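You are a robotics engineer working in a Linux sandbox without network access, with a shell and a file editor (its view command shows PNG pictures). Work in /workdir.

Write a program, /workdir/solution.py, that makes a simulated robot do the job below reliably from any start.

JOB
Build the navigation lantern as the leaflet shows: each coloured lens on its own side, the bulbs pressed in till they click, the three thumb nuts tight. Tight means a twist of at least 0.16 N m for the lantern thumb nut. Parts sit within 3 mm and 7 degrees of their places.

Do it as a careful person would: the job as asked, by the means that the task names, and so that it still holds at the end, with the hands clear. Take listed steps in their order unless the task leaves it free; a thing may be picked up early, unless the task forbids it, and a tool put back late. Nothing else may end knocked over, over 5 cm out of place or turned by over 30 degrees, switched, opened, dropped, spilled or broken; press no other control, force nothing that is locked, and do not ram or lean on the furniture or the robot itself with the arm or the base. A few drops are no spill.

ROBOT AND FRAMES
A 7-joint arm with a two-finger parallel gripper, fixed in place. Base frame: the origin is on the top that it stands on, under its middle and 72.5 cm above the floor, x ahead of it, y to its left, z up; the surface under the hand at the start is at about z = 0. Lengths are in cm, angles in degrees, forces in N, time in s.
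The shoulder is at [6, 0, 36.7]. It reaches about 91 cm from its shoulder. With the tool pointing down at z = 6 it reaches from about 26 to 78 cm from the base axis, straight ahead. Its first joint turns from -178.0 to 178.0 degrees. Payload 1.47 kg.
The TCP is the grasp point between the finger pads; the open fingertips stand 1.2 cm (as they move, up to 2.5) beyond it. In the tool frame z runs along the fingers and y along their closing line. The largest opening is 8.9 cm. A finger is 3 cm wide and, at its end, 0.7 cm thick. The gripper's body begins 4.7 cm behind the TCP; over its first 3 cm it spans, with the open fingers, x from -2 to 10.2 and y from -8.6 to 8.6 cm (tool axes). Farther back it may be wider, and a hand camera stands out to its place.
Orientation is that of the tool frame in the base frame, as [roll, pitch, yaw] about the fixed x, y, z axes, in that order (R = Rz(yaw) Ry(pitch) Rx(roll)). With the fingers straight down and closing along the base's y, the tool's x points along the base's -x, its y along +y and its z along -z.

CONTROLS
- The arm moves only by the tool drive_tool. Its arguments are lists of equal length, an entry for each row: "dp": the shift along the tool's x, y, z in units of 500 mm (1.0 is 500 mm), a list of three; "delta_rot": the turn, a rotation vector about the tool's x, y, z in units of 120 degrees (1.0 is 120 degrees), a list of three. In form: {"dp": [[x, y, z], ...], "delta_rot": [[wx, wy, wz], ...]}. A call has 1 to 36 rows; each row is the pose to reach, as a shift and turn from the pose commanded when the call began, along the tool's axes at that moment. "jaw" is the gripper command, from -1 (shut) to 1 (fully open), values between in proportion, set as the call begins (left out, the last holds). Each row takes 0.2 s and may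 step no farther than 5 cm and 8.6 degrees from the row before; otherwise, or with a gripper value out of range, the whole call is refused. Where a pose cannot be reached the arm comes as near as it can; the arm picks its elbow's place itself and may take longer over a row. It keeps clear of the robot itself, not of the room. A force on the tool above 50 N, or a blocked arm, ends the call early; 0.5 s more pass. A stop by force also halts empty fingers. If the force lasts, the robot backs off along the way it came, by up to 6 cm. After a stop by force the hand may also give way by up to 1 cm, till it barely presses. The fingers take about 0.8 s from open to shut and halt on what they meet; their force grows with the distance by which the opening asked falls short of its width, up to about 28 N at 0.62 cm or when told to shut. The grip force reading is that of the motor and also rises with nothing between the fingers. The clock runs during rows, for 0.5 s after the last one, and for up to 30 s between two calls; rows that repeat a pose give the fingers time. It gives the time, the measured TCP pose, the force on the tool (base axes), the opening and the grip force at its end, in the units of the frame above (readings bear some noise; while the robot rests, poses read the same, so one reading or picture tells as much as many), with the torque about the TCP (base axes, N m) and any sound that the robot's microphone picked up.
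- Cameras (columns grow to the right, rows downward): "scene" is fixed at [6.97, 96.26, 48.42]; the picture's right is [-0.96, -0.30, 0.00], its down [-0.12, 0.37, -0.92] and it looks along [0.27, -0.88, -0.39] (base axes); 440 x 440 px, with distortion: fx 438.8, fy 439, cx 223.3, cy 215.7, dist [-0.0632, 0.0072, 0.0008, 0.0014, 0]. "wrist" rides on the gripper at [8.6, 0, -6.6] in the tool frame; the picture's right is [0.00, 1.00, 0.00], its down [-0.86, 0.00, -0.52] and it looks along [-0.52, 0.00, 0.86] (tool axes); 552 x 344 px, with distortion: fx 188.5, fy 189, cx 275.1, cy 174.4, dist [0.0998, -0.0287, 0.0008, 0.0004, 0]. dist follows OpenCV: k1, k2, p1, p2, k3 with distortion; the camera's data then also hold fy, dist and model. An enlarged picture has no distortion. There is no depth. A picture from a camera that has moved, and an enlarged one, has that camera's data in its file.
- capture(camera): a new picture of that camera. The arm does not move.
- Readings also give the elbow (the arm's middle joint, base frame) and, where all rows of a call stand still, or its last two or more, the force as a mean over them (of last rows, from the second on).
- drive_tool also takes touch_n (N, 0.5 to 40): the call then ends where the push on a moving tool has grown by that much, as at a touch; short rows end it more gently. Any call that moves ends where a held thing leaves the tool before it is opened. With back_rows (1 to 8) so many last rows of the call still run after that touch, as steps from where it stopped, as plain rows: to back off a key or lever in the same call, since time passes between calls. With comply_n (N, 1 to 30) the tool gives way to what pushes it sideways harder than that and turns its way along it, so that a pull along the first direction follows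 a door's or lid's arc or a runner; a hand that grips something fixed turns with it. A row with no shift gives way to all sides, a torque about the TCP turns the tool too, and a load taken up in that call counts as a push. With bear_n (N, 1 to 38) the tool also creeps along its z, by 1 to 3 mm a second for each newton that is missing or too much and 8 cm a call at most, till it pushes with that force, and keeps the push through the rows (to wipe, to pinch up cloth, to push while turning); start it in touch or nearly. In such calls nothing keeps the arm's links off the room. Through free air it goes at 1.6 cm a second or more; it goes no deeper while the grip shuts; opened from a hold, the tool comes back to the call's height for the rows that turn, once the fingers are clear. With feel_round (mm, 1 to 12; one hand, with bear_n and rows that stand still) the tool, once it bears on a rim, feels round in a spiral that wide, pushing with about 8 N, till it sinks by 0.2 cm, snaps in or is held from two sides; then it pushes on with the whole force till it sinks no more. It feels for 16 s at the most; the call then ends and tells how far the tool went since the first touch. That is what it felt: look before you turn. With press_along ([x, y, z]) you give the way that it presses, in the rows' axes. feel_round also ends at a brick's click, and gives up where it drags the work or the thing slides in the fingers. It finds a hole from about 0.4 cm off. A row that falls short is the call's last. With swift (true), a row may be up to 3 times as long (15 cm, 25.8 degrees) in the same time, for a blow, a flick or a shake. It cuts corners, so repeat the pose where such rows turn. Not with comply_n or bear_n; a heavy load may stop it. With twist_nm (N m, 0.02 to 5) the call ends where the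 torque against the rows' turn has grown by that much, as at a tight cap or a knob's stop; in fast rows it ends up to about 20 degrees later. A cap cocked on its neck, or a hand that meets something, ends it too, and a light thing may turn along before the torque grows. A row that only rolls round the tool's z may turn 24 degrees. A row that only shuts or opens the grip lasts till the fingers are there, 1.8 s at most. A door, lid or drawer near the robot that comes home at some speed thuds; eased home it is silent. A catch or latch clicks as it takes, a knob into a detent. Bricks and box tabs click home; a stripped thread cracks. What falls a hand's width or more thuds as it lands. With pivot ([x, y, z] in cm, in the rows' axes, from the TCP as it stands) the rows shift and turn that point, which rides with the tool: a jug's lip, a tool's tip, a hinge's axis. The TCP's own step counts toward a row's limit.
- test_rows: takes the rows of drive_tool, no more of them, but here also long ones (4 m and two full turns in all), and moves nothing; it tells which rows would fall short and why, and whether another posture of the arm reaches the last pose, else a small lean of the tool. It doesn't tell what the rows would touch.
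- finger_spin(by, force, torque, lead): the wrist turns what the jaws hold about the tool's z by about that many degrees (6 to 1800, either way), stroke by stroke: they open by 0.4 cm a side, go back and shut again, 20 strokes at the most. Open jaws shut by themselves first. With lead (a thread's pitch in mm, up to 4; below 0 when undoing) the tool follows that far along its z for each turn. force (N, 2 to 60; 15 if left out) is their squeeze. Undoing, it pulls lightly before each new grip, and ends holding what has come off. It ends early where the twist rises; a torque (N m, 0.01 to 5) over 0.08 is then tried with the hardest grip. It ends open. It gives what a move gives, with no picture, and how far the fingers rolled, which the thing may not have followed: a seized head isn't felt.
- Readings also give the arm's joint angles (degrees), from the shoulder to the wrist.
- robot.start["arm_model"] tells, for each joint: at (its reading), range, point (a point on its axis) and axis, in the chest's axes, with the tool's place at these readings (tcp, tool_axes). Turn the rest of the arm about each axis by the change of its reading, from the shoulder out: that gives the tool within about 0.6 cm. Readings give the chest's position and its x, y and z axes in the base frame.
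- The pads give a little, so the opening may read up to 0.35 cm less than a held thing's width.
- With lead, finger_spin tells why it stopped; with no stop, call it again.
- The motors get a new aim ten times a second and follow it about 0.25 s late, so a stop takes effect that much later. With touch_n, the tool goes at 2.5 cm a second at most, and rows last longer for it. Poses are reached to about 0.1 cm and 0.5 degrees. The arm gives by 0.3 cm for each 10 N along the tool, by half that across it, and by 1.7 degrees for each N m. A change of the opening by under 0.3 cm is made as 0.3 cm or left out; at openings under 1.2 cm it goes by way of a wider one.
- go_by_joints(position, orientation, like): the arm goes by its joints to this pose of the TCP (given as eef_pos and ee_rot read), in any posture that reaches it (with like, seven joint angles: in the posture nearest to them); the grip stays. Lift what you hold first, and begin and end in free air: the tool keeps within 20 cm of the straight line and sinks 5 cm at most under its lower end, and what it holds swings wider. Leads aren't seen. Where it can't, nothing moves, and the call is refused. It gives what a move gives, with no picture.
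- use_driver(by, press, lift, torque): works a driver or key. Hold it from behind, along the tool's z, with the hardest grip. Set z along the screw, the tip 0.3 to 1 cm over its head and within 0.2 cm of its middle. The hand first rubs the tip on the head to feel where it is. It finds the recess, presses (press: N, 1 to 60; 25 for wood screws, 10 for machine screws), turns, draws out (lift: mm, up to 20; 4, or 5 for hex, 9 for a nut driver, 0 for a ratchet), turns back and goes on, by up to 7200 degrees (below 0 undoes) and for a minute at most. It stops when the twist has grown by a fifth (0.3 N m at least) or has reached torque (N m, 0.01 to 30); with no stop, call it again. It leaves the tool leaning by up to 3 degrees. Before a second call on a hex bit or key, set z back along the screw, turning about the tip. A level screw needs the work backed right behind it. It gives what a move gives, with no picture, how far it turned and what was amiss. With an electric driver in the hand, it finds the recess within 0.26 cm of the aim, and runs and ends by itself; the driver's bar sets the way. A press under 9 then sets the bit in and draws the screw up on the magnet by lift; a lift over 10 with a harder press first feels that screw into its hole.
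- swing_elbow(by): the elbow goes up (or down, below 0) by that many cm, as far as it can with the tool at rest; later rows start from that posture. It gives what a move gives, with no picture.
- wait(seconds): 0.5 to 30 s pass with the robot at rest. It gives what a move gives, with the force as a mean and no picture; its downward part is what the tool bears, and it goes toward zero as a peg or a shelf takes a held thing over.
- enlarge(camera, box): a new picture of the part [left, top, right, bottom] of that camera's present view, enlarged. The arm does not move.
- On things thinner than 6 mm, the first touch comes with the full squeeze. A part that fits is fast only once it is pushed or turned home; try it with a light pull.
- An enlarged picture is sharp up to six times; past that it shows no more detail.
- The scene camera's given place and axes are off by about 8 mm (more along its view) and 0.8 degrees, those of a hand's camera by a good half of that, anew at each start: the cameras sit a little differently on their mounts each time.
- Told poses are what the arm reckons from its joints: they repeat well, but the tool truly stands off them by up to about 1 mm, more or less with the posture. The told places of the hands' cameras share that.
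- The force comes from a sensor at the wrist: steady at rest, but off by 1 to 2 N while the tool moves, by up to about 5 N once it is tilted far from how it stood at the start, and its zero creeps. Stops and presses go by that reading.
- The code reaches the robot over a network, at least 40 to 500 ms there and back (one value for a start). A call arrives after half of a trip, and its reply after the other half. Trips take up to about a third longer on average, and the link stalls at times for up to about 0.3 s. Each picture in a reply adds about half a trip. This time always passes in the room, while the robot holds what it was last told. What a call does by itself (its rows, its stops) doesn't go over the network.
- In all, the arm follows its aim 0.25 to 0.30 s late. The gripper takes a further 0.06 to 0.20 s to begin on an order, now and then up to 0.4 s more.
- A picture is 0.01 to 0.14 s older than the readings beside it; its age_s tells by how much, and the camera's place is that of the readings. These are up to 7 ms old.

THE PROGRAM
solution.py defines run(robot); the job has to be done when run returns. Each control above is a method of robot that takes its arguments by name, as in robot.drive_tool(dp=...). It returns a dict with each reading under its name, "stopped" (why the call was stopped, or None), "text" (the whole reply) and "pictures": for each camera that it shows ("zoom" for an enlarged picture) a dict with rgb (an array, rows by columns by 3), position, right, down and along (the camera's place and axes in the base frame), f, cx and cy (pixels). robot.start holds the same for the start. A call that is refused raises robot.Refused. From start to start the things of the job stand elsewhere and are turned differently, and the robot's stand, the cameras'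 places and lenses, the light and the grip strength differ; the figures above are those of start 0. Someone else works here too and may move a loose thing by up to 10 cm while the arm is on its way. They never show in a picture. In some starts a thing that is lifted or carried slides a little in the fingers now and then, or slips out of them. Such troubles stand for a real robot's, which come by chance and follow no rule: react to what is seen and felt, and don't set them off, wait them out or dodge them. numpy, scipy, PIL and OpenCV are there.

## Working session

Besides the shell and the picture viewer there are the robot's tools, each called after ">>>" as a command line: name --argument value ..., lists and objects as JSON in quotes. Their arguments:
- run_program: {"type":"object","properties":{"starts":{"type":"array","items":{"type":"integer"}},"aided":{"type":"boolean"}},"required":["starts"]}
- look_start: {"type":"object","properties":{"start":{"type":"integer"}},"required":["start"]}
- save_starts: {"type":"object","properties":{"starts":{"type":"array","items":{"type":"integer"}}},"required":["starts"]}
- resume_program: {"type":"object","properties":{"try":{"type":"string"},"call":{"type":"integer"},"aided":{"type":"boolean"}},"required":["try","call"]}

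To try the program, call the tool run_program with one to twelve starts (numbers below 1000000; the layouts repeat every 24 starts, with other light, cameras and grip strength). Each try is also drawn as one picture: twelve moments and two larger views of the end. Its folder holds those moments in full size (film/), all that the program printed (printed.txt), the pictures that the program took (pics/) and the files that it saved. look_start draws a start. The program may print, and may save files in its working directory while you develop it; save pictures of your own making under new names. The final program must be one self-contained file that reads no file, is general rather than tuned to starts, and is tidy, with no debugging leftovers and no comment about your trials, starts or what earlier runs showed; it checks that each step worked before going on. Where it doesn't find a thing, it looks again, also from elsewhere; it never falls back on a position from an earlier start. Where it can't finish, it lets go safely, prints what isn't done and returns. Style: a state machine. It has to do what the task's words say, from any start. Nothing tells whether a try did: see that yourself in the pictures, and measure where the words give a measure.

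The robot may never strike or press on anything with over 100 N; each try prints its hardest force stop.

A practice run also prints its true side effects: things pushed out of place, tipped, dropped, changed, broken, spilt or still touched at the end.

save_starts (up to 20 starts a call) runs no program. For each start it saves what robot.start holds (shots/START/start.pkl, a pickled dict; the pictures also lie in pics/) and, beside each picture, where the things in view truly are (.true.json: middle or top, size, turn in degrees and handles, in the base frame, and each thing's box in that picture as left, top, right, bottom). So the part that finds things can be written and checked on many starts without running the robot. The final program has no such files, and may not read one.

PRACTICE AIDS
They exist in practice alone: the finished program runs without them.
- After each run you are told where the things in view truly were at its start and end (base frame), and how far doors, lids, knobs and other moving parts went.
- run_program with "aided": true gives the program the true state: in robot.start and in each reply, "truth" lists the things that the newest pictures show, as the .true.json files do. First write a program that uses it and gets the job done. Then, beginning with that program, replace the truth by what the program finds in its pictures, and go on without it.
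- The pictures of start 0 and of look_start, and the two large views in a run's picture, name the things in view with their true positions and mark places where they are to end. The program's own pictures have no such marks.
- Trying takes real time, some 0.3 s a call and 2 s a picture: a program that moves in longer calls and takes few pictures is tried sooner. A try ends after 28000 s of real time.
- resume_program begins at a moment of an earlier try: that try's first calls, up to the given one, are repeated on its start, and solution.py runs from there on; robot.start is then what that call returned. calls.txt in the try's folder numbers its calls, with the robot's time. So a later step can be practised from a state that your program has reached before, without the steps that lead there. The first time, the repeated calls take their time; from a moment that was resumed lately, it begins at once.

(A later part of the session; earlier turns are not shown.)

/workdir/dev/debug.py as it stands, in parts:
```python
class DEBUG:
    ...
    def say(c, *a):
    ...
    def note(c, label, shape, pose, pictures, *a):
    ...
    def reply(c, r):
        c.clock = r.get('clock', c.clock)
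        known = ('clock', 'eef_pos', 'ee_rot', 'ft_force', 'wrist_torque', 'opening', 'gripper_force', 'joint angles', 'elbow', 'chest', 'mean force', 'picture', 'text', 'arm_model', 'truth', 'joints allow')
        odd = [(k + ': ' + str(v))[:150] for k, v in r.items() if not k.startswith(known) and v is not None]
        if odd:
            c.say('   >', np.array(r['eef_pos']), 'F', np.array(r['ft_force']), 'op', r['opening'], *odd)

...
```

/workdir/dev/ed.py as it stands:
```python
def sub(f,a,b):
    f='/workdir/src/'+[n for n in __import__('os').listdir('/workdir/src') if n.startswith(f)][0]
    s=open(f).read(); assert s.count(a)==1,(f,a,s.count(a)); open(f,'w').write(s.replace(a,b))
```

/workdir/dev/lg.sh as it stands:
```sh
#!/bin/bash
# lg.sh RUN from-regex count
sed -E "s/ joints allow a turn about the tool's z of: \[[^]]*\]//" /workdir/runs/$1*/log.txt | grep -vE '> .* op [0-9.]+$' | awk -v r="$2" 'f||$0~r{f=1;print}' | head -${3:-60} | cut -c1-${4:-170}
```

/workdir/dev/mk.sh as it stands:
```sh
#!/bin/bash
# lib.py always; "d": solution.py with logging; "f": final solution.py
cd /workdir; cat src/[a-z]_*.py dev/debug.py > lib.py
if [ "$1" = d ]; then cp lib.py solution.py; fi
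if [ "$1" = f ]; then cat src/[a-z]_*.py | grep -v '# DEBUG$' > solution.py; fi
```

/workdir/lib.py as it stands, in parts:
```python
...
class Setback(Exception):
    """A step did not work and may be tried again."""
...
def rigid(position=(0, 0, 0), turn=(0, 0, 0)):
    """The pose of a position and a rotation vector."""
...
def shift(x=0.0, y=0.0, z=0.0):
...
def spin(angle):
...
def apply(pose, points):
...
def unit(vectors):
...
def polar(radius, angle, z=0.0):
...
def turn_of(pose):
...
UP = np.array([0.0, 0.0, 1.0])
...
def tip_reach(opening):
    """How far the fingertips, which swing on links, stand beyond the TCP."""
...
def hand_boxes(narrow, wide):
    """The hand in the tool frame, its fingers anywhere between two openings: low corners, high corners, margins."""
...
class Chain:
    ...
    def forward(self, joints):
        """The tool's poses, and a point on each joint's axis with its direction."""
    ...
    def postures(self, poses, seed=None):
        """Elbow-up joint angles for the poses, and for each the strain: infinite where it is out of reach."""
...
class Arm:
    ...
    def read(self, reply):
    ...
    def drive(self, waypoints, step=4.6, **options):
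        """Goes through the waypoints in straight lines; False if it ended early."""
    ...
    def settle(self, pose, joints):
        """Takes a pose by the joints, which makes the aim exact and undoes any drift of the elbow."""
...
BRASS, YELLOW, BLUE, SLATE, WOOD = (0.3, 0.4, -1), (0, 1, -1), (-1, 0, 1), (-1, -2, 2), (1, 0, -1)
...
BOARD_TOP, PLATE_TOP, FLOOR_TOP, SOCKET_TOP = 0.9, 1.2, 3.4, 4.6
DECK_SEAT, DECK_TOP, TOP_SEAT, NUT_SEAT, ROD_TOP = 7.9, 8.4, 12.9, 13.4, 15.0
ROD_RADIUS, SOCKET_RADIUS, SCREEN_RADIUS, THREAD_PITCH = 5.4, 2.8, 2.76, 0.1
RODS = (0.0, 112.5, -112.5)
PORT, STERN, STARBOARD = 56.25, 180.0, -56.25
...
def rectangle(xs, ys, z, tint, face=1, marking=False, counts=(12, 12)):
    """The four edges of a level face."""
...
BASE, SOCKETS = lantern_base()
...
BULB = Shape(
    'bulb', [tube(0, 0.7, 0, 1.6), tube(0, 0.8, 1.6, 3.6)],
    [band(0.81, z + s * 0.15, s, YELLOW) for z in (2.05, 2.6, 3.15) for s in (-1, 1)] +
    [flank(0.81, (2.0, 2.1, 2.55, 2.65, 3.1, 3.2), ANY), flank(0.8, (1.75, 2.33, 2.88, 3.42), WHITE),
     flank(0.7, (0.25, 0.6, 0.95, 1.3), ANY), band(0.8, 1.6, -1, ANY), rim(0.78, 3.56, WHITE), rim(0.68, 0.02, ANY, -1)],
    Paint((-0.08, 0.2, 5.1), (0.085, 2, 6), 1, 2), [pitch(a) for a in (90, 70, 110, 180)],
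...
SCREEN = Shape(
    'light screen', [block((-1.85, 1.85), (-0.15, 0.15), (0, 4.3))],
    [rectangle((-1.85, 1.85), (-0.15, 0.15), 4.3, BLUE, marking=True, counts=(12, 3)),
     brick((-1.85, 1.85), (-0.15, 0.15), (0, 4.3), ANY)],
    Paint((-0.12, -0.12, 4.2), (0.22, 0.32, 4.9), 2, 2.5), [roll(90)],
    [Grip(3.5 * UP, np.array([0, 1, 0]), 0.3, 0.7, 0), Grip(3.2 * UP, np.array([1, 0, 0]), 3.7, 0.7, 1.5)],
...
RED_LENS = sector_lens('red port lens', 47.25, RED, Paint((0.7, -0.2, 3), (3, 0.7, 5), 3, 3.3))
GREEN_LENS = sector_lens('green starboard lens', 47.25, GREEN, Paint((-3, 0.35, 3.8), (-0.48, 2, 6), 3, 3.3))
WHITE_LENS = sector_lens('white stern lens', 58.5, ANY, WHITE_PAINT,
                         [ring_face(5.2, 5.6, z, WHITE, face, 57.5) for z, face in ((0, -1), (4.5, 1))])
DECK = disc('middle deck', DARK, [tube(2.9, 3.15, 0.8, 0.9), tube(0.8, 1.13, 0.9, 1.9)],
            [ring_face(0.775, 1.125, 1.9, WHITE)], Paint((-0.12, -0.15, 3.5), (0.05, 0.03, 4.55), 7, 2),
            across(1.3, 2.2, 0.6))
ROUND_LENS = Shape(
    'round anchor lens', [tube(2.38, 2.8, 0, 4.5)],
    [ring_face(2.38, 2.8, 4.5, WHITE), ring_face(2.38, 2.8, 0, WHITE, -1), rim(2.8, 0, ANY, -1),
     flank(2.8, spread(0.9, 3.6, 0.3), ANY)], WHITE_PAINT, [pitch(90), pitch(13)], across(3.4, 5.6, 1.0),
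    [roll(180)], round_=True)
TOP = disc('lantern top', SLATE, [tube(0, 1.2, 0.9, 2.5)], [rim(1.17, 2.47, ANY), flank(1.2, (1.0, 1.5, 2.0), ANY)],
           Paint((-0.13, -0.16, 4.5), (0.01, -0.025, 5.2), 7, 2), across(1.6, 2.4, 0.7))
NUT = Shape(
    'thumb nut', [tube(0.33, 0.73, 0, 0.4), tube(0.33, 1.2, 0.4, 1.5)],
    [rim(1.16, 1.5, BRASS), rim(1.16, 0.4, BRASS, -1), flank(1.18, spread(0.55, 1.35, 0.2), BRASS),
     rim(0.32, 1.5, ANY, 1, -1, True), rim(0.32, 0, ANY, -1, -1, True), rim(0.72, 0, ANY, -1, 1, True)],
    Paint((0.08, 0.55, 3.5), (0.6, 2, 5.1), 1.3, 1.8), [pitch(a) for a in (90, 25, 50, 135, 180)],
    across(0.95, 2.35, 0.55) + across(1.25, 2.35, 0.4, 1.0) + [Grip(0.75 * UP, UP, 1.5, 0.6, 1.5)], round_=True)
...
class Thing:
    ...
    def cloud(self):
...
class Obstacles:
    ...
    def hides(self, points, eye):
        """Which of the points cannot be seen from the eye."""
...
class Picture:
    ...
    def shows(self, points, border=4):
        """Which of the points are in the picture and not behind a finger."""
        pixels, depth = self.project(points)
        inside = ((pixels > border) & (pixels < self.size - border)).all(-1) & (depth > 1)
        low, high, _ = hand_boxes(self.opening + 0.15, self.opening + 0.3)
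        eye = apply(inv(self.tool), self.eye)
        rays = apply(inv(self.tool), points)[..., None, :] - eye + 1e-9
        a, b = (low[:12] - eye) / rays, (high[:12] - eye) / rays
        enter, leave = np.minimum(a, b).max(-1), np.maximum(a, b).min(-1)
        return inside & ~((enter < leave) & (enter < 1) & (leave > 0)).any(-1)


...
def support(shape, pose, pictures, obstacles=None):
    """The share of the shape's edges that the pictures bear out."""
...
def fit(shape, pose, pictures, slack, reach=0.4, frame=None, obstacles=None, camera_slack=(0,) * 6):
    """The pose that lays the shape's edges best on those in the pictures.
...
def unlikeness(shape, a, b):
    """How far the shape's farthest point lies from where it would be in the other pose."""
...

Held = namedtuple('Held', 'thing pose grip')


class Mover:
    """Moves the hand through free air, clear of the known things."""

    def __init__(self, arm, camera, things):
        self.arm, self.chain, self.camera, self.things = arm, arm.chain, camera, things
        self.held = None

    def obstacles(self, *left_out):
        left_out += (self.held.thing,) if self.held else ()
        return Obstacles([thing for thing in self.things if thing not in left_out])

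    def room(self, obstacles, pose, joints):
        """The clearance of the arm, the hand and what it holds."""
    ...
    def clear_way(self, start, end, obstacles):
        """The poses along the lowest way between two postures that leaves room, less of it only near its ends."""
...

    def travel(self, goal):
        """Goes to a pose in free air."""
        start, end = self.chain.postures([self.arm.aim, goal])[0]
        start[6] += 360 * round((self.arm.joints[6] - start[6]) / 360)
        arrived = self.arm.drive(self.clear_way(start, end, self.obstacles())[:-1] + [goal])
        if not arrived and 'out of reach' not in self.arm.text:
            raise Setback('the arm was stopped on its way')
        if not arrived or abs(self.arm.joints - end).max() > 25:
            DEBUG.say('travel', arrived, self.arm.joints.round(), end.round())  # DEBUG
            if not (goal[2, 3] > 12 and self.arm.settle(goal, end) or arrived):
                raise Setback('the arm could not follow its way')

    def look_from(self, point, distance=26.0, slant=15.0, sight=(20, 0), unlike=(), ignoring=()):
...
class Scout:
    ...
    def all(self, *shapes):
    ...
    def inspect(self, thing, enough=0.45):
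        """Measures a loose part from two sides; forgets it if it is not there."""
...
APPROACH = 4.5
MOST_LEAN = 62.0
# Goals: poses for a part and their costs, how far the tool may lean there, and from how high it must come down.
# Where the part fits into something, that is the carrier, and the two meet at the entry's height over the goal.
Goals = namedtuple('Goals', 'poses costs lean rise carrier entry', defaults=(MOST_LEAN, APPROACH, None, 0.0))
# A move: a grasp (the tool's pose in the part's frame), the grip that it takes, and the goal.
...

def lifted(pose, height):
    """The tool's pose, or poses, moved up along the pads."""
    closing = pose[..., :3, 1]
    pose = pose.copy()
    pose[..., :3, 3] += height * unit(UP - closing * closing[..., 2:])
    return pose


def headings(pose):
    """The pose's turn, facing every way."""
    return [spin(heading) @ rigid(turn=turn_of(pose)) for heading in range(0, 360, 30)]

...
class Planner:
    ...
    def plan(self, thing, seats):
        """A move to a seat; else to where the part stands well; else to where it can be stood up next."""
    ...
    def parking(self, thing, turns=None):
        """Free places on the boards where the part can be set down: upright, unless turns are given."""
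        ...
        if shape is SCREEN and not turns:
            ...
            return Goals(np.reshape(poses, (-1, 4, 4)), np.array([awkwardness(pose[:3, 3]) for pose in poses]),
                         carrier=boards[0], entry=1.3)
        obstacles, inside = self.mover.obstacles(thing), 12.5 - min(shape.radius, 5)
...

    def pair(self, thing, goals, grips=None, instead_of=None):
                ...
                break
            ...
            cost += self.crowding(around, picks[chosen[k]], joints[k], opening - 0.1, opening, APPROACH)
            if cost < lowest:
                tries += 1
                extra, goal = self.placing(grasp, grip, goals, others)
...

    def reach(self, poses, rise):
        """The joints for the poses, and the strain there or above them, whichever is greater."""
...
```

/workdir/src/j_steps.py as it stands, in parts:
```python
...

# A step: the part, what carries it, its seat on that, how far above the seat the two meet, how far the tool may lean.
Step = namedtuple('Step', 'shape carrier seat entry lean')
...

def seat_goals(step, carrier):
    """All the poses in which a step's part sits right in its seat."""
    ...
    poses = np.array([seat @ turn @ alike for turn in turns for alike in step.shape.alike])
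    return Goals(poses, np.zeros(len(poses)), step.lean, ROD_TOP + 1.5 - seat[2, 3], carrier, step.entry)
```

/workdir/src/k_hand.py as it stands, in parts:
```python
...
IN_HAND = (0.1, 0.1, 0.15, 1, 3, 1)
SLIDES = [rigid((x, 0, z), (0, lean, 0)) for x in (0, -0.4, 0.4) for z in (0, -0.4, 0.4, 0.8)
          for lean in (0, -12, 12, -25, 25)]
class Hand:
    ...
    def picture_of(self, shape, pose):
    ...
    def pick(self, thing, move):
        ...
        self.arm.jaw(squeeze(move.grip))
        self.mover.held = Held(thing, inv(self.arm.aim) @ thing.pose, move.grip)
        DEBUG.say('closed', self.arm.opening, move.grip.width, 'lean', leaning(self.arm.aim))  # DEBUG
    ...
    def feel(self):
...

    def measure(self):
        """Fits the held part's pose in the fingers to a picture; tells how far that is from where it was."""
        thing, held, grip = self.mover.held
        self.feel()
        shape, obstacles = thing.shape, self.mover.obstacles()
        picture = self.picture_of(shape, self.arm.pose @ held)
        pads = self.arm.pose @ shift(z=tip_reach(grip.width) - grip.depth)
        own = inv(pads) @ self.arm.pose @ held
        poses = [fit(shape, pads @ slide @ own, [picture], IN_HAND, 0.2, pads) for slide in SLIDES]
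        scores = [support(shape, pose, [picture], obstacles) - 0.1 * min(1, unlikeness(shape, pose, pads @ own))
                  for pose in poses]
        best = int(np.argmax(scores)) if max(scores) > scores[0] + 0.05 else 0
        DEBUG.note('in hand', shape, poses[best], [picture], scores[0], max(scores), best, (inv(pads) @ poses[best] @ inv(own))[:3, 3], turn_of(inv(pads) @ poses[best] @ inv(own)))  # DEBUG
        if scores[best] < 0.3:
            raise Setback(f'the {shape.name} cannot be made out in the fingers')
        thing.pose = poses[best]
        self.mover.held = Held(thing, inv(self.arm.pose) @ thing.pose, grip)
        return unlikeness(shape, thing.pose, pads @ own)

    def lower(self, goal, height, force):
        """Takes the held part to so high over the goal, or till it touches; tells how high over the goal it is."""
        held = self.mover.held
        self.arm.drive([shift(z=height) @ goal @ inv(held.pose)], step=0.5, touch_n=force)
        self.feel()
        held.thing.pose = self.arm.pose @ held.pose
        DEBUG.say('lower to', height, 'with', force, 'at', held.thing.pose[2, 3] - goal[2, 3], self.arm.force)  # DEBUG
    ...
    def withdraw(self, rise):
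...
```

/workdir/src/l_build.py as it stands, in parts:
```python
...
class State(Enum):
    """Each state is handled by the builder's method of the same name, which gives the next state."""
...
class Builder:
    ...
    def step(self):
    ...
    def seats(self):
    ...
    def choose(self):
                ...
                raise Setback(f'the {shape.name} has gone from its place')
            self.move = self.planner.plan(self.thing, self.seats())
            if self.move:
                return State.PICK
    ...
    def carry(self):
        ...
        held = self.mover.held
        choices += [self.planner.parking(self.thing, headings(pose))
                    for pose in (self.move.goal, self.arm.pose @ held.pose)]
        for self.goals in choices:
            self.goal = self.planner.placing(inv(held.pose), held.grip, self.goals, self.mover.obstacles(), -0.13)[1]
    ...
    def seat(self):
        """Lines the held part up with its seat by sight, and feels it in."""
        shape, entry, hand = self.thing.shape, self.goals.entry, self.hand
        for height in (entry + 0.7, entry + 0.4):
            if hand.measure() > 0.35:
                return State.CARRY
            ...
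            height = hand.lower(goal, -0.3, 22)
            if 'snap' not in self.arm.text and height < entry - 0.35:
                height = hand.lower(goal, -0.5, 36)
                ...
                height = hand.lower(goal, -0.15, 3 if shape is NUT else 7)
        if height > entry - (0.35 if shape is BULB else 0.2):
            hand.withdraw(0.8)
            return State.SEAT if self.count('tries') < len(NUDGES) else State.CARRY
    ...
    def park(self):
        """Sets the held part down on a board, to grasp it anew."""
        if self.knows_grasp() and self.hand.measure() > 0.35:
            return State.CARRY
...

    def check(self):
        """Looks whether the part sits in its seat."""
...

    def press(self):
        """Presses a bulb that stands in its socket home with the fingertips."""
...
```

View /workdir/pics/v.png

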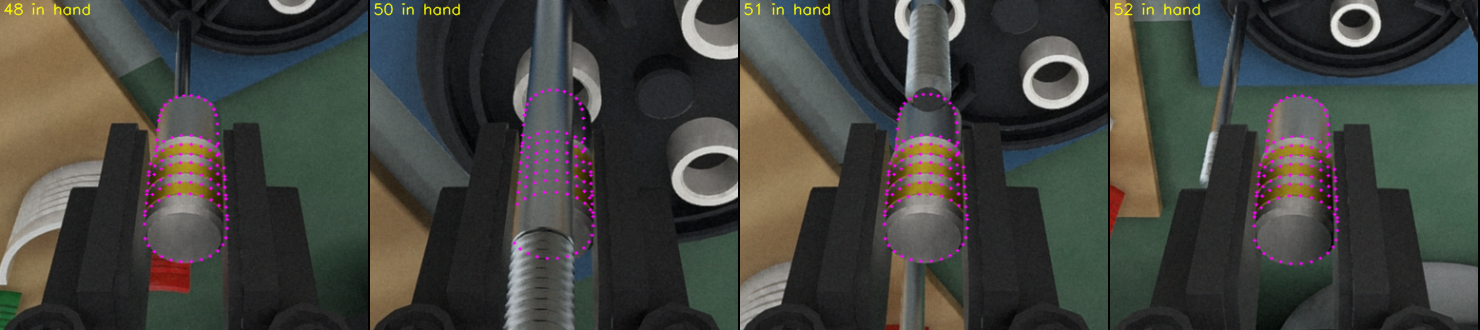

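```bash
cd /workdir/dev; python - <<'E'
from ed import sub
sub('g_',"Held = namedtuple('Held', 'thing pose grip')","""# What is held: the thing, its pose in the tool frame as last seen, the grip, and that pose as it was taken.
Held = namedtuple('Held', 'thing pose grip taken')""")
sub('g_','''    def travel(self, goal):
        """Goes to a pose in free air."""
        start, end = self.chain.postures([self.arm.aim, goal])[0]
        start[6] += 360 * round((self.arm.joints[6] - start[6]) / 360)
        arrived = self.arm.drive(self.clear_way(start, end, self.obstacles())[:-1] + [goal])
        if not arrived and 'out of reach' not in self.arm.text:
            raise Setback('the arm was stopped on its way')
        if not arrived or abs(self.arm.joints - end).max() > 25:
            DEBUG.say('travel', arrived, self.arm.joints.round(), end.round())  # DEBUG
            if not (goal[2, 3] > 12 and self.arm.settle(goal, end) or arrived):
                raise Setback('the arm could not follow its way')
''','''    def back_out(self, obstacles):
        """Takes the hand straight up out of a tight place."""
        poses = [lifted(self.arm.aim, height) for height in range(0, 17, 2)]
        free = next((pose for pose in poses if self.room(obstacles, pose, self.arm.joints) > 1.2), poses[0])
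        if free is not poses[0]:
            self.arm.drive([free], step=2)

    def travel(self, goal):
        """Goes to a pose in free air."""
        obstacles = self.obstacles()
        self.back_out(obstacles)
        start, end = self.chain.postures([self.arm.aim, goal])[0]
        start[6] += 360 * round((self.arm.joints[6] - start[6]) / 360)
        arrived = self.arm.drive(self.clear_way(start, end, obstacles)[:-1] + [goal])
        if not arrived and 'out of reach' not in self.arm.text:
            raise Setback('the arm was stopped on its way')
        joints = np.linspace(self.arm.joints, end, 9)
        poses, points, _ = self.chain.forward(joints)
        if not arrived or norm(points[0, 3] - points[-1, 3]) > 8 or np.ptp(joints[:, 4:], axis=0).max() > 60:
            DEBUG.say('travel', arrived, self.arm.joints.round(), end.round())  # DEBUG
            if all(self.room(obstacles, *at) > 0.8 for at in zip(poses, joints)):
                arrived |= self.arm.settle(goal, end)
        if not arrived:
            raise Setback('the arm could not follow its way')
''')
sub('i_','''def lifted(pose, height):
    """The tool's pose, or poses, moved up along the pads."""
    closing = pose[..., :3, 1]
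    pose = pose.copy()
    pose[..., :3, 3] += height * unit(UP - closing * closing[..., 2:])
    return pose


''','')
sub('g_','''

class Mover:''','''

def lifted(pose, height):
    """The tool's pose, or poses, moved up along the pads."""
    closing = pose[..., :3, 1]
    pose = pose.copy()
    pose[..., :3, 3] += height * unit(UP - closing * closing[..., 2:])
    return pose


class Mover:''')
sub('i_','''                if cost < lowest:
                    lowest, best = cost, goals.poses[chosen[k]]''','''                if cost < lowest and goals.carrier:
                    cost += 2 * self.blindness(obstacles, ends[chosen[k]], goals.entry)
                if cost < lowest:
                    lowest, best = cost, goals.poses[chosen[k]]''')
sub('i_','''    def reach(self, poses, rise):''','''    def blindness(self, obstacles, pose, entry):
        """The share of the space at the fingertips that is hidden from the camera just before the part goes in."""
        pose = shift(z=entry + 0.6) @ pose
        spots = apply(pose, [(0, y, z) for y in (-0.7, 0, 0.7) for z in (1.5, 3)])
        return obstacles.hides(spots, apply(pose, self.mover.camera.mount[:3, 3])).mean()

    def reach(self, poses, rise):''')
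sub('e_','''        low, high, _ = hand_boxes(self.opening + 0.15, self.opening + 0.3)''','''        low, high, _ = hand_boxes(self.opening + 0.15 if self.opening > 1 else 0, self.opening + 0.3)''')
sub('c_','''    [rectangle((-1.85, 1.85), (-0.15, 0.15), 4.3, BLUE, marking=True, counts=(12, 3)),''','''    [rectangle((-1.85, 1.85), (-0.15, 0.15), 4.3, BLUE, marking=True, counts=(12, 4)),''')
s=open('/workdir/src/k_hand.py').read()
a,b=s.index('    def measure(self)'),s.index('    def lower(self')
s=s[:a]+'''    def measure(self):
        """Fits the held part's pose in the fingers to a picture, and tells if it has slid."""
        self.feel()
        thing, _, grip, taken = self.mover.held
        shape, obstacles = thing.shape, self.mover.obstacles()
        picture = self.picture_of(shape, self.arm.pose @ taken)
        tool = self.arm.pose
        if obstacles.hides(apply(tool @ taken, shape.cloud[::9]), picture.eye).mean() > 0.25:
            return False
        pads = tool @ shift(z=tip_reach(grip.width) - grip.depth)
        own = inv(pads) @ tool @ taken
        poses = [fit(shape, pads @ slide @ own, [picture], IN_HAND, 0.2, pads)
                 for slide in (SLIDES[:1] if shape is SCREEN else SLIDES)]
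        scores = [support(shape, pose, [picture], obstacles) - 0.1 * min(1, unlikeness(shape, pose, tool @ taken))
                  for pose in poses]
        best = int(np.argmax(scores)) if max(scores) > scores[0] + 0.07 else 0
        DEBUG.note('in hand', shape, poses[best], [picture], scores[0], max(scores), best, (inv(pads) @ poses[best] @ inv(own))[:3, 3], turn_of(inv(pads) @ poses[best] @ inv(own)))  # DEBUG
        if scores[best] < 0.3:
            raise Setback(f'the {shape.name} cannot be made out in the fingers')
        thing.pose, seen = poses[best], inv(tool) @ poses[best]
        slid = unlikeness(shape, seen, taken) > 0.3
        self.mover.held = Held(thing, seen, grip, seen if slid else taken)
        return slid

'''+s[b:]
open('/workdir/src/k_hand.py','w').write(s)
sub('k_','''        self.mover.held = Held(thing, inv(self.arm.aim) @ thing.pose, move.grip)''','''        taken = inv(self.arm.aim) @ thing.pose
        self.mover.held = Held(thing, taken, move.grip, taken)''')
sub('l_','if hand.measure() > 0.35:','if hand.measure():')
sub('l_','self.hand.measure() > 0.35:','self.hand.measure():')
sub('l_','''        choices += [self.planner.parking(self.thing, headings(pose))
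                    for pose in (self.move.goal, self.arm.pose @ held.pose)]
''','''        if self.move.goal[2, 3] < FLOOR_TOP - 0.3 and self.thing.shape is not SCREEN:
            choices.append(Goals(self.move.goal[None], np.zeros(1)))
        choices.append(self.planner.parking(self.thing, headings(self.arm.pose @ held.pose)))
''')
# home heights
sub('i_','''# Where the part fits into something, that is the carrier, and the two meet at the entry's height over the goal.
Goals = namedtuple('Goals', 'poses costs lean rise carrier entry', defaults=(MOST_LEAN, APPROACH, None, 0.0))''','''# Where the part fits into something, that is the carrier: they meet at the entry's height over the goal, and the
# part is in once it is lower than home.
Goals = namedtuple('Goals', 'poses costs lean rise carrier entry home', defaults=(MOST_LEAN, APPROACH, None, 0, 0))''')
sub('i_','carrier=boards[0], entry=1.3)','carrier=boards[0], entry=1.3, home=1.0)')
s=open('/workdir/src/j_steps.py').read()
a,b=s.index('# A step'),s.index('def seat_goals')
s=s[:a]+'''# A step: the part, what carries it, its seat on that, and the entry, home and lean of its goals.
Step = namedtuple('Step', 'shape carrier seat entry home lean')

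STEPS = [
    *[Step(BULB, BASE, rigid(polar(SOCKET_RADIUS, angle, FLOOR_TOP + 0.05)), 1.15, 0.8, 21)
      for angle in (PORT, STERN, STARBOARD)],
    *[Step(SCREEN, BASE, spin(angle) @ shift(SCREEN_RADIUS, 0, FLOOR_TOP), 1.6, 0.45, 36) for angle in RODS],
    *[Step(lens, BASE, spin(angle) @ shift(z=FLOOR_TOP), 0.6, 0.35, 36)
      for lens, angle in ((GREEN_LENS, STARBOARD), (WHITE_LENS, STERN), (RED_LENS, PORT))],
    Step(DECK, BASE, shift(z=DECK_SEAT), ROD_TOP - DECK_SEAT, 6.0, 36),
    Step(BULB, DECK, shift(z=0.6), 1.3, 0.9, 21),
    Step(ROUND_LENS, DECK, shift(z=0.5), 0.4, 0.22, 36),
    Step(TOP, BASE, shift(z=TOP_SEAT), ROD_TOP - TOP_SEAT, 1.0, 36),
    *[Step(NUT, BASE, rigid(polar(ROD_RADIUS, angle, 14.0)), 1.0, 0.8, 16) for angle in RODS]]


'''+s[b:].replace('carrier, step.entry)','carrier, step.entry, step.home)')
open('/workdir/src/j_steps.py','w').write(s)
sub('l_',"shape, entry, hand = self.thing.shape, self.goals.entry, self.hand","shape, entry, home, hand = self.thing.shape, self.goals.entry, self.goals.home, self.hand")
sub('l_',"height < entry - 0.35:","height < home:")
sub('l_',"""        if height > entry - (0.35 if shape is BULB else 0.2):
            hand.withdraw(0.8)""","""        if height > home:
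            hand.withdraw(entry + 0.7 - height)""")
sub('l_','''            self.move = self.planner.plan(self.thing, self.seats())
''','''            self.goals = self.seats()
            self.goal = min(self.goals.poses, key=lambda pose: unlikeness(shape, pose, self.thing.pose))
            if self.verdict(self.thing.pose) is not State.CHOOSE:
                return State.CHECK
            self.move = self.planner.plan(self.thing, self.goals)
''')
s=open('/workdir/src/l_build.py').read()
a,b=s.index('    def check(self)'),s.index('    def press(self')
s=s[:a]+'''    def verdict(self, pose):
        """What a part in that pose calls for: CHECK if it sits in its seat, PRESS if it stands in it, else CHOOSE."""
        shape = self.thing.shape
        off = apply(pose, shape.middle) - apply(self.goal, shape.middle)
        if shape is BULB and norm(off[:2]) < 0.35 and 0.25 < off[2] < 1.3:
            return State.PRESS
        return State.CHECK if unlikeness(shape, pose, self.goal) < (0.8 if shape is NUT else 0.3) else State.CHOOSE

    def check(self):
        """Looks whether the part sits in its seat: from where the hand is, and in doubt from two sides."""
        thing, shape = self.thing, self.thing.shape
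        picture, obstacles = self.hand.picture_of(shape, self.goal), self.mover.obstacles(thing)
        pose = fit(shape, self.goal, [picture], (0.1, 0.1, 0.2, 2, 2, 2), 0.25, obstacles=obstacles)
        score = support(shape, pose, [picture], obstacles)
        DEBUG.note('check', shape, pose, [picture], score, (pose - self.goal)[:3, 3], unlikeness(shape, pose, self.goal))  # DEBUG
        if score < 0.5 or unlikeness(shape, pose, self.goal) > 0.2 or shape is DECK:
            if not self.scout.inspect(thing):
                self.last_seen.append(thing.middle)
                raise Setback(f'the {shape.name} is not in its seat')
            pose = thing.pose
        if self.verdict(pose) is State.PRESS:
            return State.PRESS
        if self.verdict(pose) is State.CHOOSE:
            raise Setback(f'the {shape.name} does not sit right')
        thing.pose = pose if shape in (DECK, NUT) else self.goal
        self.seated.append(thing)
        self.counts.clear()
        return State.CHOOSE

'''+s[b:]
open('/workdir/src/l_build.py','w').write(s)
E
sed -i "s/odd = \[(k + ': ' + str(v))\[:150\]/odd = [(k + ': ' + str(v))[:70]/" debug.py; ./mk.sh d; cd ..; python -c "import solution"
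```

```text
(no output)
```

>>> run_program --starts '[0,6]'

```text
start 0: the program ran to its end; ended at 599 s after 388 calls; force stops 0; side effects: none; picture: runs/023_start0/film.png
truly, at the start (base frame, cm): lantern base middle [32.4, 7.0, 7.5], turned 88.0 degrees; red port lens middle [20.5, 23.0, 3.2], turned -90.0 degrees; light screen middle [20.5, -10.5, 3.1], turned -90.0 degrees; white stern lens middle [26.6, 25.5, 3.2], turned 85.0 degrees; light screen middle [20.5, -18.5, 3.1], turned -90.0 degrees; green starboard lens middle [20.5, 36.5, 3.2], turned -90.0 degrees; light screen middle [20.5, -26.5, 3.1], turned -90.0 degrees; middle deck middle [39.3, -15.4, 2.6], turned -90.0 degrees; round anchor lens middle [40.0, 21.6, 3.2], turned 105.0 degrees; lantern top middle [37.6, 43.0, 2.6], turned 38.0 degrees; lantern bulb middle [31.8, -4.1, 0.8], turned 63.0 degrees; lantern bulb middle [28.8, -17.2, 1.7], turned -39.0 degrees; lantern bulb middle [26.5, -21.5, 2.7], turned -90.0 degrees; lantern bulb middle [31.5, -35.5, 0.8], turned 12.0 degrees; lantern thumb nut middle [38.0, -24.9, 1.7], turned 97.0 degrees; lantern thumb nut middle [33.3, -31.0, 1.7], turned -25.0 degrees
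truly, at the end (base frame, cm): lantern base middle [32.4, 7.0, 7.5], turned 88.0 degrees; red port lens middle [20.5, 23.0, 3.2], turned -90.0 degrees; light screen middle [20.5, -10.5, 3.1], turned -90.0 degrees; white stern lens middle [26.6, 25.5, 3.2], turned 85.0 degrees; light screen middle [31.5, 9.5, 5.6], turned -69.0 degrees; green starboard lens middle [20.5, 36.5, 3.2], turned -90.0 degrees; light screen middle [35.1, 6.9, 5.6], turned 179.0 degrees; middle deck middle [39.2, -15.4, 2.6], turned -90.0 degrees; round anchor lens middle [40.0, 21.6, 3.2], turned 105.0 degrees; lantern top middle [37.6, 43.0, 2.6], turned 38.0 degrees; lantern bulb middle [33.9, 4.6, 5.2], turned 134.0 degrees; lantern bulb middle [30.9, -26.6, 1.7], turned -124.0 degrees; lantern bulb middle [34.0, 9.2, 5.2], turned -49.0 degrees; lantern bulb middle [29.6, 7.0, 5.2], turned 65.0 degrees; lantern thumb nut middle [37.9, -24.9, 1.7], turned 97.0 degrees; lantern thumb nut middle [33.2, -31.0, 1.7], turned -25.0 degrees
Setback in CHOOSE: no clear way for the arm
Setback in PICK: the bulb is not where it was
Setback in CHECK: no clear way for the arm
Setback in PICK: the fingers met something on their way to the light screen
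Setback in PICK: the fingers met something on their way to the light screen
Setback in PICK: the fingers met something on their way to the light screen
Setback in PICK: the fingers met something on their way to the light screen
Setback in PICK: the fingers met something on their way to the light screen
Setback in PICK: the fingers met something on their way to the light screen
Setback in PICK: the fingers met something on their way to the light screen
Setback in PICK: the fingers met something on their way to the light screen
Setback in PICK: the fingers met something on their way to the light screen
Setback in PICK: the fingers met something on their way to the light screen
Setback in PICK: the fingers met something on their way to the light screen
Setback in PICK: the fingers met something on their way to the light screen
Giving up: the light screen was picked up many times in vain. Not done: light screen, green starboard lens, white stern lens, red port lens, middle deck, bulb, round anchor lens, lantern top, thumb nut, thumb nut, thumb nut, tightening the nuts.

start 6: the program ran to its end; ended at 1603 s after 632 calls; force stops 0; side effects: none; picture: runs/023_start6/film.png
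truly, at the start (base frame, cm): lantern base middle [36.3, -31.3, 7.5], turned 177.0 degrees; red port lens middle [52.6, -20.1, 3.2], turned -176.0 degrees; light screen middle [19.5, -20.5, 3.1], turned 180.0 degrees; white stern lens middle [52.2, -32.2, 3.2], turned 162.0 degrees; light screen middle [11.5, -20.5, 3.1], turned 180.0 degrees; green starboard lens middle [66.1, -19.0, 3.2], turned -176.0 degrees; light screen middle [3.5, -20.5, 3.1], turned 180.0 degrees; middle deck middle [16.8, -38.3, 2.6], turned 180.0 degrees; round anchor lens middle [55.9, -43.7, 3.2], turned -102.0 degrees; lantern top middle [73.6, -30.3, 2.5], turned 96.0 degrees; lantern bulb middle [22.6, -23.5, 1.7], turned -168.0 degrees; lantern bulb middle [-1.9, -42.8, 1.7], turned -57.0 degrees; lantern bulb middle [8.5, -26.5, 2.7], turned 180.0 degrees; lantern bulb middle [-6.1, -25.8, 0.8], turned 0.0 degrees; lantern thumb nut middle [5.5, -36.3, 1.7], turned -58.0 degrees; lantern thumb nut middle [6.3, -46.3, 1.1], turned -10.0 degrees
truly, at the end (base frame, cm): lantern base middle [36.3, -31.3, 7.5], turned 177.0 degrees; red port lens middle [32.7, -28.6, 5.6], turned 53.0 degrees; white stern lens middle [36.1, -35.4, 5.6], turned 177.0 degrees; middle deck middle [36.3, -31.3, 8.8], turned 177.0 degrees; round anchor lens middle [36.4, -31.3, 10.6], turned -89.0 degrees; lantern top middle [36.3, -31.3, 14.1], turned 176.0 degrees; lantern thumb nut middle [31.2, -33.1, 14.1], turned 137.0 degrees; lantern thumb nut middle [41.1, -33.7, 14.1], turned 24.0 degrees; lantern thumb nut middle [36.6, -25.9, 14.1], turned -126.0 degrees; lens board middle [60.4, -30.5, 0.8], turned -176.0 degrees; bulb board middle [11.0, -31.5, 1.1], turned -180.0 degrees; leaflet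 middle [34.6, -59.4, 13.3], turned 179.0 degrees
Setback in CHOOSE: no clear way for the arm
The lantern is built and its three nuts are tight.
```

```bash
cd /workdir; dev/lg.sh 023_start6 "CHOOSE 3" 900 140 | grep -v "checkpoint\|travel\|   > \|== [PCS]\|lower to [0-9.]* with 4" | awk '/in hand/{n++; if(n%3)next} /sight/{m++; if(m%2)next}1' | sed -E 's/^[0-9]+\/[0-9]+ //; s/\([^)]*\)//' | cut -c1-100 | tail -n +1 | head -130
```

```text
#68 inspect light screen  0.78
#69 last look light screen  0.89 [-0.01 -0.05 0]
closed 0.29 0.30 lean 10.04
#73 in hand light screen  0.84 0.84 0 [-0.03 -0.01 -0.06] [0 0.08 -0.02]
#74 sight sockets  0.54 [-0.02 -0.03 0] [0 0 -0.04]
lower to 0.80 with 3 at 0.72 [-0.3 0 -0.5]
lower to -0.15 with 7 at 0.06 [-0.7 -0.2 0.2]
#75 check light screen  0.66 [0.04 -0.03 -0.06] 0.08
#76 inspect light screen  0.82
#77 last look light screen  0.90 [-0.03 -0.02 0]
closed 0.29 0.30 lean 10.01
#81 in hand light screen  0.80 0.80 0 [-0.02 -0.01 -0.04] [0.02 -0.31 0]
#82 sight sockets  0.32 [0.06 -0.05 0] [0 0 -0.07]
lower to 0.80 with 3 at 0.73 [-0.3 0.1 -0.5]
lower to -0.15 with 7 at -0.02 [-1.9 0.6 3.3]
#83 check light screen  0.53 [0 0.01 -0.01] 0.14
#84 inspect light screen  0.76
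#85 last look light screen  0.91 [0.08 0.01 0]
closed 0.29 0.30 lean 10.02
#89 in hand light screen  0.82 0.82 0 [-0.04 0 -0.07] [0.03 -0.44 0]
#90 sight sockets  0.27 [-0.24 0.06 0] [0 0 0.15]
lower to 0.80 with 3 at 0.76 [-0.6 0 -0.1]
lower to -0.15 with 7 at -0.19 [-0.5 -0.4 0.7]
#91 check light screen  0.60 [-0.03 0.02 -0.11] 0.12
#92 inspect green starboard lens  0.55
#93 last look green starboard lens  0.70 [0.01 -0.1 -0.04]
closed 0.64 0.64 lean 0.16
#97 in hand green starboard lens  0.87 0.88 0 [0.05 -0.02 0.04] [0.27 0.19 -0.04]
#98 sight sockets  0.13 [-0.01 0.02 0] [0 0 0.02]
lower to -0.15 with 3 at 0.14 [0.1 -0.5 -0.3]
lower to -0.15 with 7 at 0.14 [-1.6 0.9 4.5]
#99 check green starboard lens  0.78 [-0.05 -0.08 0.04] 0.13
#100 inspect white stern lens  0.89
#101 last look white stern lens  0.90 [0.02 -0.01 0]
closed 0.64 0.64 lean 0.06
#105 in hand white stern lens  0.80 0.80 0 [0.04 -0.01 0.01] [0.07 0.25 0.23]
#106 sight sockets  0.13 [-0.06 0.04 0] [0 0 0.04]
lower to -0.15 with 3 at 0.08 [-0.2 -0.1 -0.3]
lower to -0.15 with 7 at 0.07 [-1.3 0.7 3.3]
#107 check white stern lens  0.93 [0.06 -0.02 0.02] 0.10
#108 inspect red port lens  0.80
#109 last look red port lens  0.76 [-0.03 0.02 0.02]
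closed 0.64 0.64 lean 0.16
#113 in hand red port lens  0.83 0.84 0 [0.12 -0.04 0.05] [-0.66 1.62 -0.7]
#114 sight sockets  0.21 [0.06 -0.02 0] [0 0 0.04]
lower to -0.15 with 3 at 0.00 [-0.7 -0.2 0.1]
lower to -0.15 with 7 at -0.01 [-0.9 1 2.4]
#115 check red port lens  0.84 [0 0.02 0] 0.16
#116 inspect middle deck  0.90
#117 holes middle deck  0.90
#118 last look middle deck  0.92 [-0.01 0 0.01]
closed 2.21 2.20 lean 0.07
#122 in hand middle deck  0.78 0.78 0 [-0.05 -0.02 0.07] [0.01 -0.15 -0.18]
#123 sight lantern base  0.15 [0.01 0 0] [0 0 -0.08]
lower to 6.30 with 3 at 6.27 [0.2 0.1 -1.2]
lower to -0.15 with 7 at 0.02 [-1.4 0.9 2.7]
#124 check middle deck  0.83 [-0.03 -0.04 0] 0.08
#125 inspect middle deck  0.80
#126 holes middle deck  0.69
#127 inspect bulb  0.84
#128 last look bulb  0.82 [-0.02 -0.03 0.02]
closed 1.60 1.60 lean 37.99
lower to 0.00 with 3 at 0.15 [-0.7 -0.3 -0.1]
#131 inspect bulb  0.81
#132 last look bulb  0.82 [-0.09 -0.03 0.01]
closed 1.57 1.60 lean 0.13
#133 in hand bulb  0.78 0.78 0 [0.02 -0.04 -0.09] [0.11 0.29 -0.03]
#137 sight middle deck  0.78 [-0.06 0.02 0] [0 0 -0.04]
lower to -0.30 with 22 at -0.10 [-2.6 1.4 6.3]
lower to -0.50 with 36 at -0.10 [-3.9 3.4 10.1]
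#138 check bulb  0.90 [-0.01 -0.06 0.08] 0.10
#139 inspect round anchor lens  0.86
#140 last look round anchor lens  0.93 [0.01 -0.01 0.02]
closed 5.50 5.60 lean 0.04
#141 in hand round anchor lens  0.69 0.69 0 [0.12 -0.01 -0.19] [0.1 0.21 0.04]
#145 sight middle deck  0.61 [-0.11 0.01 0] [0 0 -0.02]
lower to -0.15 with 3 at 0.07 [-0.1 -0.3 0.5]
lower to -0.15 with 7 at 0.06 [0.3 0.2 4.1]
#146 check round anchor lens  0.94 [-0.06 0.02 0.07] 0.10
#147 inspect lantern top  0.71
#148 holes lantern top  0.93
#149 last look lantern top  0.79 [0.02 0 0.03]
closed 2.37 2.40 lean 9.00
#150 in hand lantern top  0.78 0.78 0 [-0.05 -0.01 -0.02] [0.03 0.3 -0.48]
#154 sight lantern base  0.07 [-0.03 0 0] [0 0 -0.06]
lower to 1.30 with 3 at 1.26 [-0.2 0.2 -1.4]
lower to -0.15 with 7 at 0.03 [-0.3 -0.2 0.1]
#155 check lantern top  0.57 [-0.03 -0.08 0.06] 0.17
#156 inspect thumb nut  0.76
#157 last look thumb nut  0.91 [-0.02 0.03 0.01]
closed 2.37 2.35 lean 0.02
#158 in hand thumb nut  0.93 0.93 0 [0.05 -0.01 -0.04] [-0.15 -0.98 0]
#162 sight lantern base  0.14 [-0.02 -0.05 0] [0 0 0.16]
lower to 0.20 with 3 at 0.88 [-0.1 0 -0.7]
#163 in hand thumb nut  0.94 0.94 0 [0.03 -0.01 -0.02] [-0.14 -1.67 0]
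#166 sight lantern base  0.14 [-0.03 -0.04 0] [0 0 0.1]
lower to 0.20 with 3 at 0.94 [-0.5 0.4 -0.8]
#169 in hand thumb nut  0.93 0.93 0 [0.04 -0.01 -0.04] [-0.09 -3.23 0]
#170 sight lantern base  0.12 [-0.01 -0.02 0] [0 0 0.04]
lower to 0.20 with 3 at 0.15 [-0.3 0 -0.4]
lower to -0.15 with 3 at -0.03 [-0.5 0.1 -0.5]
#171 check thumb nut  0.93 [-0.04 -0.04 0.06] 0.08
#172 inspect thumb nut  0.87
#173 last look thumb nut  0.89 [-0.01 0.01 0]
closed 2.40 2.35 lean 0.00
#177 in hand thumb nut  0.93 0.93 0 [-0.01 -0.01 -0.02] [-0.18 0.98 0.01]
#178 sight lantern base  0.14 [0.02 -0.06 0] [0 0 -0.02]
lower to 0.20 with 3 at 0.15 [0.2 -0.3 -0.7]
lower to -0.15 with 3 at 0.06 [-0.3 -0.5 0]
#179 check thumb nut  0.91 [0 -0.02 0.06] 0.06
#180 inspect thumb nut  0.91
#181 last look thumb nut  0.93 [-0.05 -0.05 0]
closed 2.40 2.35 lean 39.60
#185 in hand thumb nut  0.95 0.95 0 [-0.04 -0.01 -0.05] [0.17 -1.5 -0.02]
#186 sight lantern base  0.23 [-0.21 -0.04 0] [0 0 -0.03]
lower to 0.20 with 3 at 0.18 [-0.4 -0.3 -0.7]
lower to -0.15 with 3 at 0.03 [-0.3 0 0.1]
#187 check thumb nut  0.94 [-0.04 -0.04 0.05] 0.08
== RUN_DOWN 16
#188 inspect thumb nut  0.89
#189 last look thumb nut  0.91 [-0.04 0.04 0.01]
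screwed 1000.00 False [36.5 -25.9 16.6]
screwed 970.00 False [36.5 -25.9 16.3]
screwed 158.00 False [36.5 -25.9 16.3]
== RUN_DOWN 16
#190 inspect thumb nut  0.81
#191 inspect thumb nut  0.88
#192 last look thumb nut  0.92 [-0.03 0.05 0.01]
screwed 1000.00 False [31.1 -33 16.5]
screwed 990.00 False [31.1 -33 16.2]
```

```bash
cd /workdir; dev/lg.sh 023_start0 "CHOOSE 5" 12 150; dev/lg.sh 023_start0 SURVEY 1000 140| grep -B4 "no clear way"; ls runs/023_start6/film
```

```text
408/452 == CHOOSE 5
408/452 checkpoint 14
413/455 travel True [-13 -38 -29 169 -18 57 21] [-38 -34 0 169 1 55 6]
417/459 #88 inspect light screen (20.37 -10.57 0.87|h-90.1 t0.0) 0.73
417/460 == PICK 5
421/463 #89 last look light screen (20.35 -10.54 0.86|h-90.0 t0.1) 0.74 [-0.02 0.03 0]
422/464    > [20.4 -10.3 9.99] F [0.1 0.2 -0.4] op 1.28 out of reach, approached as far as the arm can: row 2 (row 2: the arm 
422/464 SETBACK the fingers met something on their way to the light screen
422/464 checkpoint 15
422/464 == RECOVER 5
424/465 == CHOOSE 5
424/465 checkpoint 16
123/148 == CHECK 0
123/148 #38 check bulb (33.98 9.11 3.53|h43.3 t0.8) 0.91 [0.04 -0.01 0.06] 0.11
123/148 == CHOOSE 1
123/148 checkpoint 1
123/148 SETBACK no clear way for the arm
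--
365/404    > [34.6 6.91 8.55] F [0.3 -0.4 0] op 0.29 stopped: stopped in row 2: the force on the tool changed by as much as stopped in row 2
365/404 lower to -0.15 with 7 at -0.07 [0.3 -0.4 0]
367/406 == CHECK 3
367/407 #77 check light screen (35.11 6.76 3.42|h-3.2 t1.2) 0.48 [0.03 0 0.01] 0.11
367/407 SETBACK no clear way for the arm
00_0s.png
01_51s.png
02_98s.png
03_150s.png
04_218s.png
05_342s.png
06_472s.png
07_724s.png
08_847s.png
09_1029s.png
10_1413s.png
11_1603s.png
```

```bash
cd /workdir; dev/lg.sh 023_start6 "#192" 900 140 | grep -v "checkpoint\|travel" | cut -c1-130 | grep -v "^[0-9/]*    >" | head -50; grep -h "finger_spin" runs/023_start6/calls.txt | wc -l; python - <<'E'
import cv2
im=cv2.imread('/workdir/runs/023_start6/film.png'); print(im.shape); h=im.shape[0]
cv2.imwrite('/workdir/pics/v.png',im[int(h*0.52):])
E
```

```text
1070/1385 #192 last look thumb nut (31.19 -33.13 14.12|h-0.0 t0.0) 0.92 [-0.03 0.05 0.01]
1134/1508 screwed 1000.00 False [31.1 -33 16.5]
1195/1638 screwed 990.00 False [31.1 -33 16.2]
1221/1698 screwed 284.00 False [31.1 -33 16.1]
1223/1699 == RUN_DOWN 16
1231/1706 #193 inspect thumb nut (36.57 -25.89 13.48|h-5.8 t4.1) 0.85
1237/1712 #194 inspect thumb nut (31.14 -33.12 13.49|h0.5 t2.5) 0.81
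1244/1718 #195 inspect thumb nut (41.18 -33.76 14.14|h114.8 t1.4) 0.90
1248/1722 #196 last look thumb nut (41.14 -33.76 14.14|h-0.0 t0.0) 0.91 [-0.02 0.01 0]
1314/1847 screwed 1000.00 False [41.1 -33.6 16.5]
1376/1985 screwed 990.00 False [41.1 -33.6 16.2]
1413/2084 screwed 260.00 False [41 -33.7 16.1]
1426/2122 screwed 16.00 True [41 -33.7 16.1]
1427/2124 == RUN_DOWN 16
1434/2130 #197 inspect thumb nut (36.64 -25.91 13.56|h-5.7 t3.9) 0.83
1439/2136 #198 inspect thumb nut (31.10 -33.27 13.58|h6.9 t5.7) 0.78
1447/2145 #199 inspect thumb nut (41.08 -33.78 13.45|h-4.3 t3.3) 0.77
1447/2145 == TIGHTEN 16
1452/2148 #200 last look thumb nut (31.21 -33.18 13.57|h0.0 t0.0) 0.89 [0.11 0.08 0]
1473/2214 screwed 55.00 True [31.1 -33.1 16.4]
1474/2215 == TIGHTEN 16
1477/2218 #201 last look thumb nut (41.12 -33.73 13.45|h-0.0 t0.0) 0.91 [0.01 0.03 0.01]
1492/2260 screwed 1.00 True [41.1 -33.7 16.3]
1493/2261 == TIGHTEN 16
1496/2264 #202 last look thumb nut (36.64 -26.03 13.56|h0.0 t0.0) 0.91 [0.01 -0.07 0]
1526/2325 screwed 225.00 True [36.5 -25.9 16.4]
1527/2326 == TIGHTEN 16
1530/2328 #203 last look thumb nut (31.23 -33.21 13.56|h-0.0 t0.0) 0.89 [0.02 -0.02 0]
1561/2398 screwed 104.00 True [31.2 -33.1 16.4]
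1562/2399 == TIGHTEN 16
1565/2401 #204 last look thumb nut (41.13 -33.73 13.46|h-0.0 t0.0) 0.91 [0.01 0 0]
1580/2431 screwed 1.00 True [41.1 -33.7 16.4]
1581/2432 == TIGHTEN 16
1584/2434 #205 last look thumb nut (36.63 -26.02 13.50|h0.0 t0.0) 0.90 [0 0.01 0]
1599/2468 screwed 1.00 True [36.6 -26 16.3]
16
(1000, 1280, 3)
```

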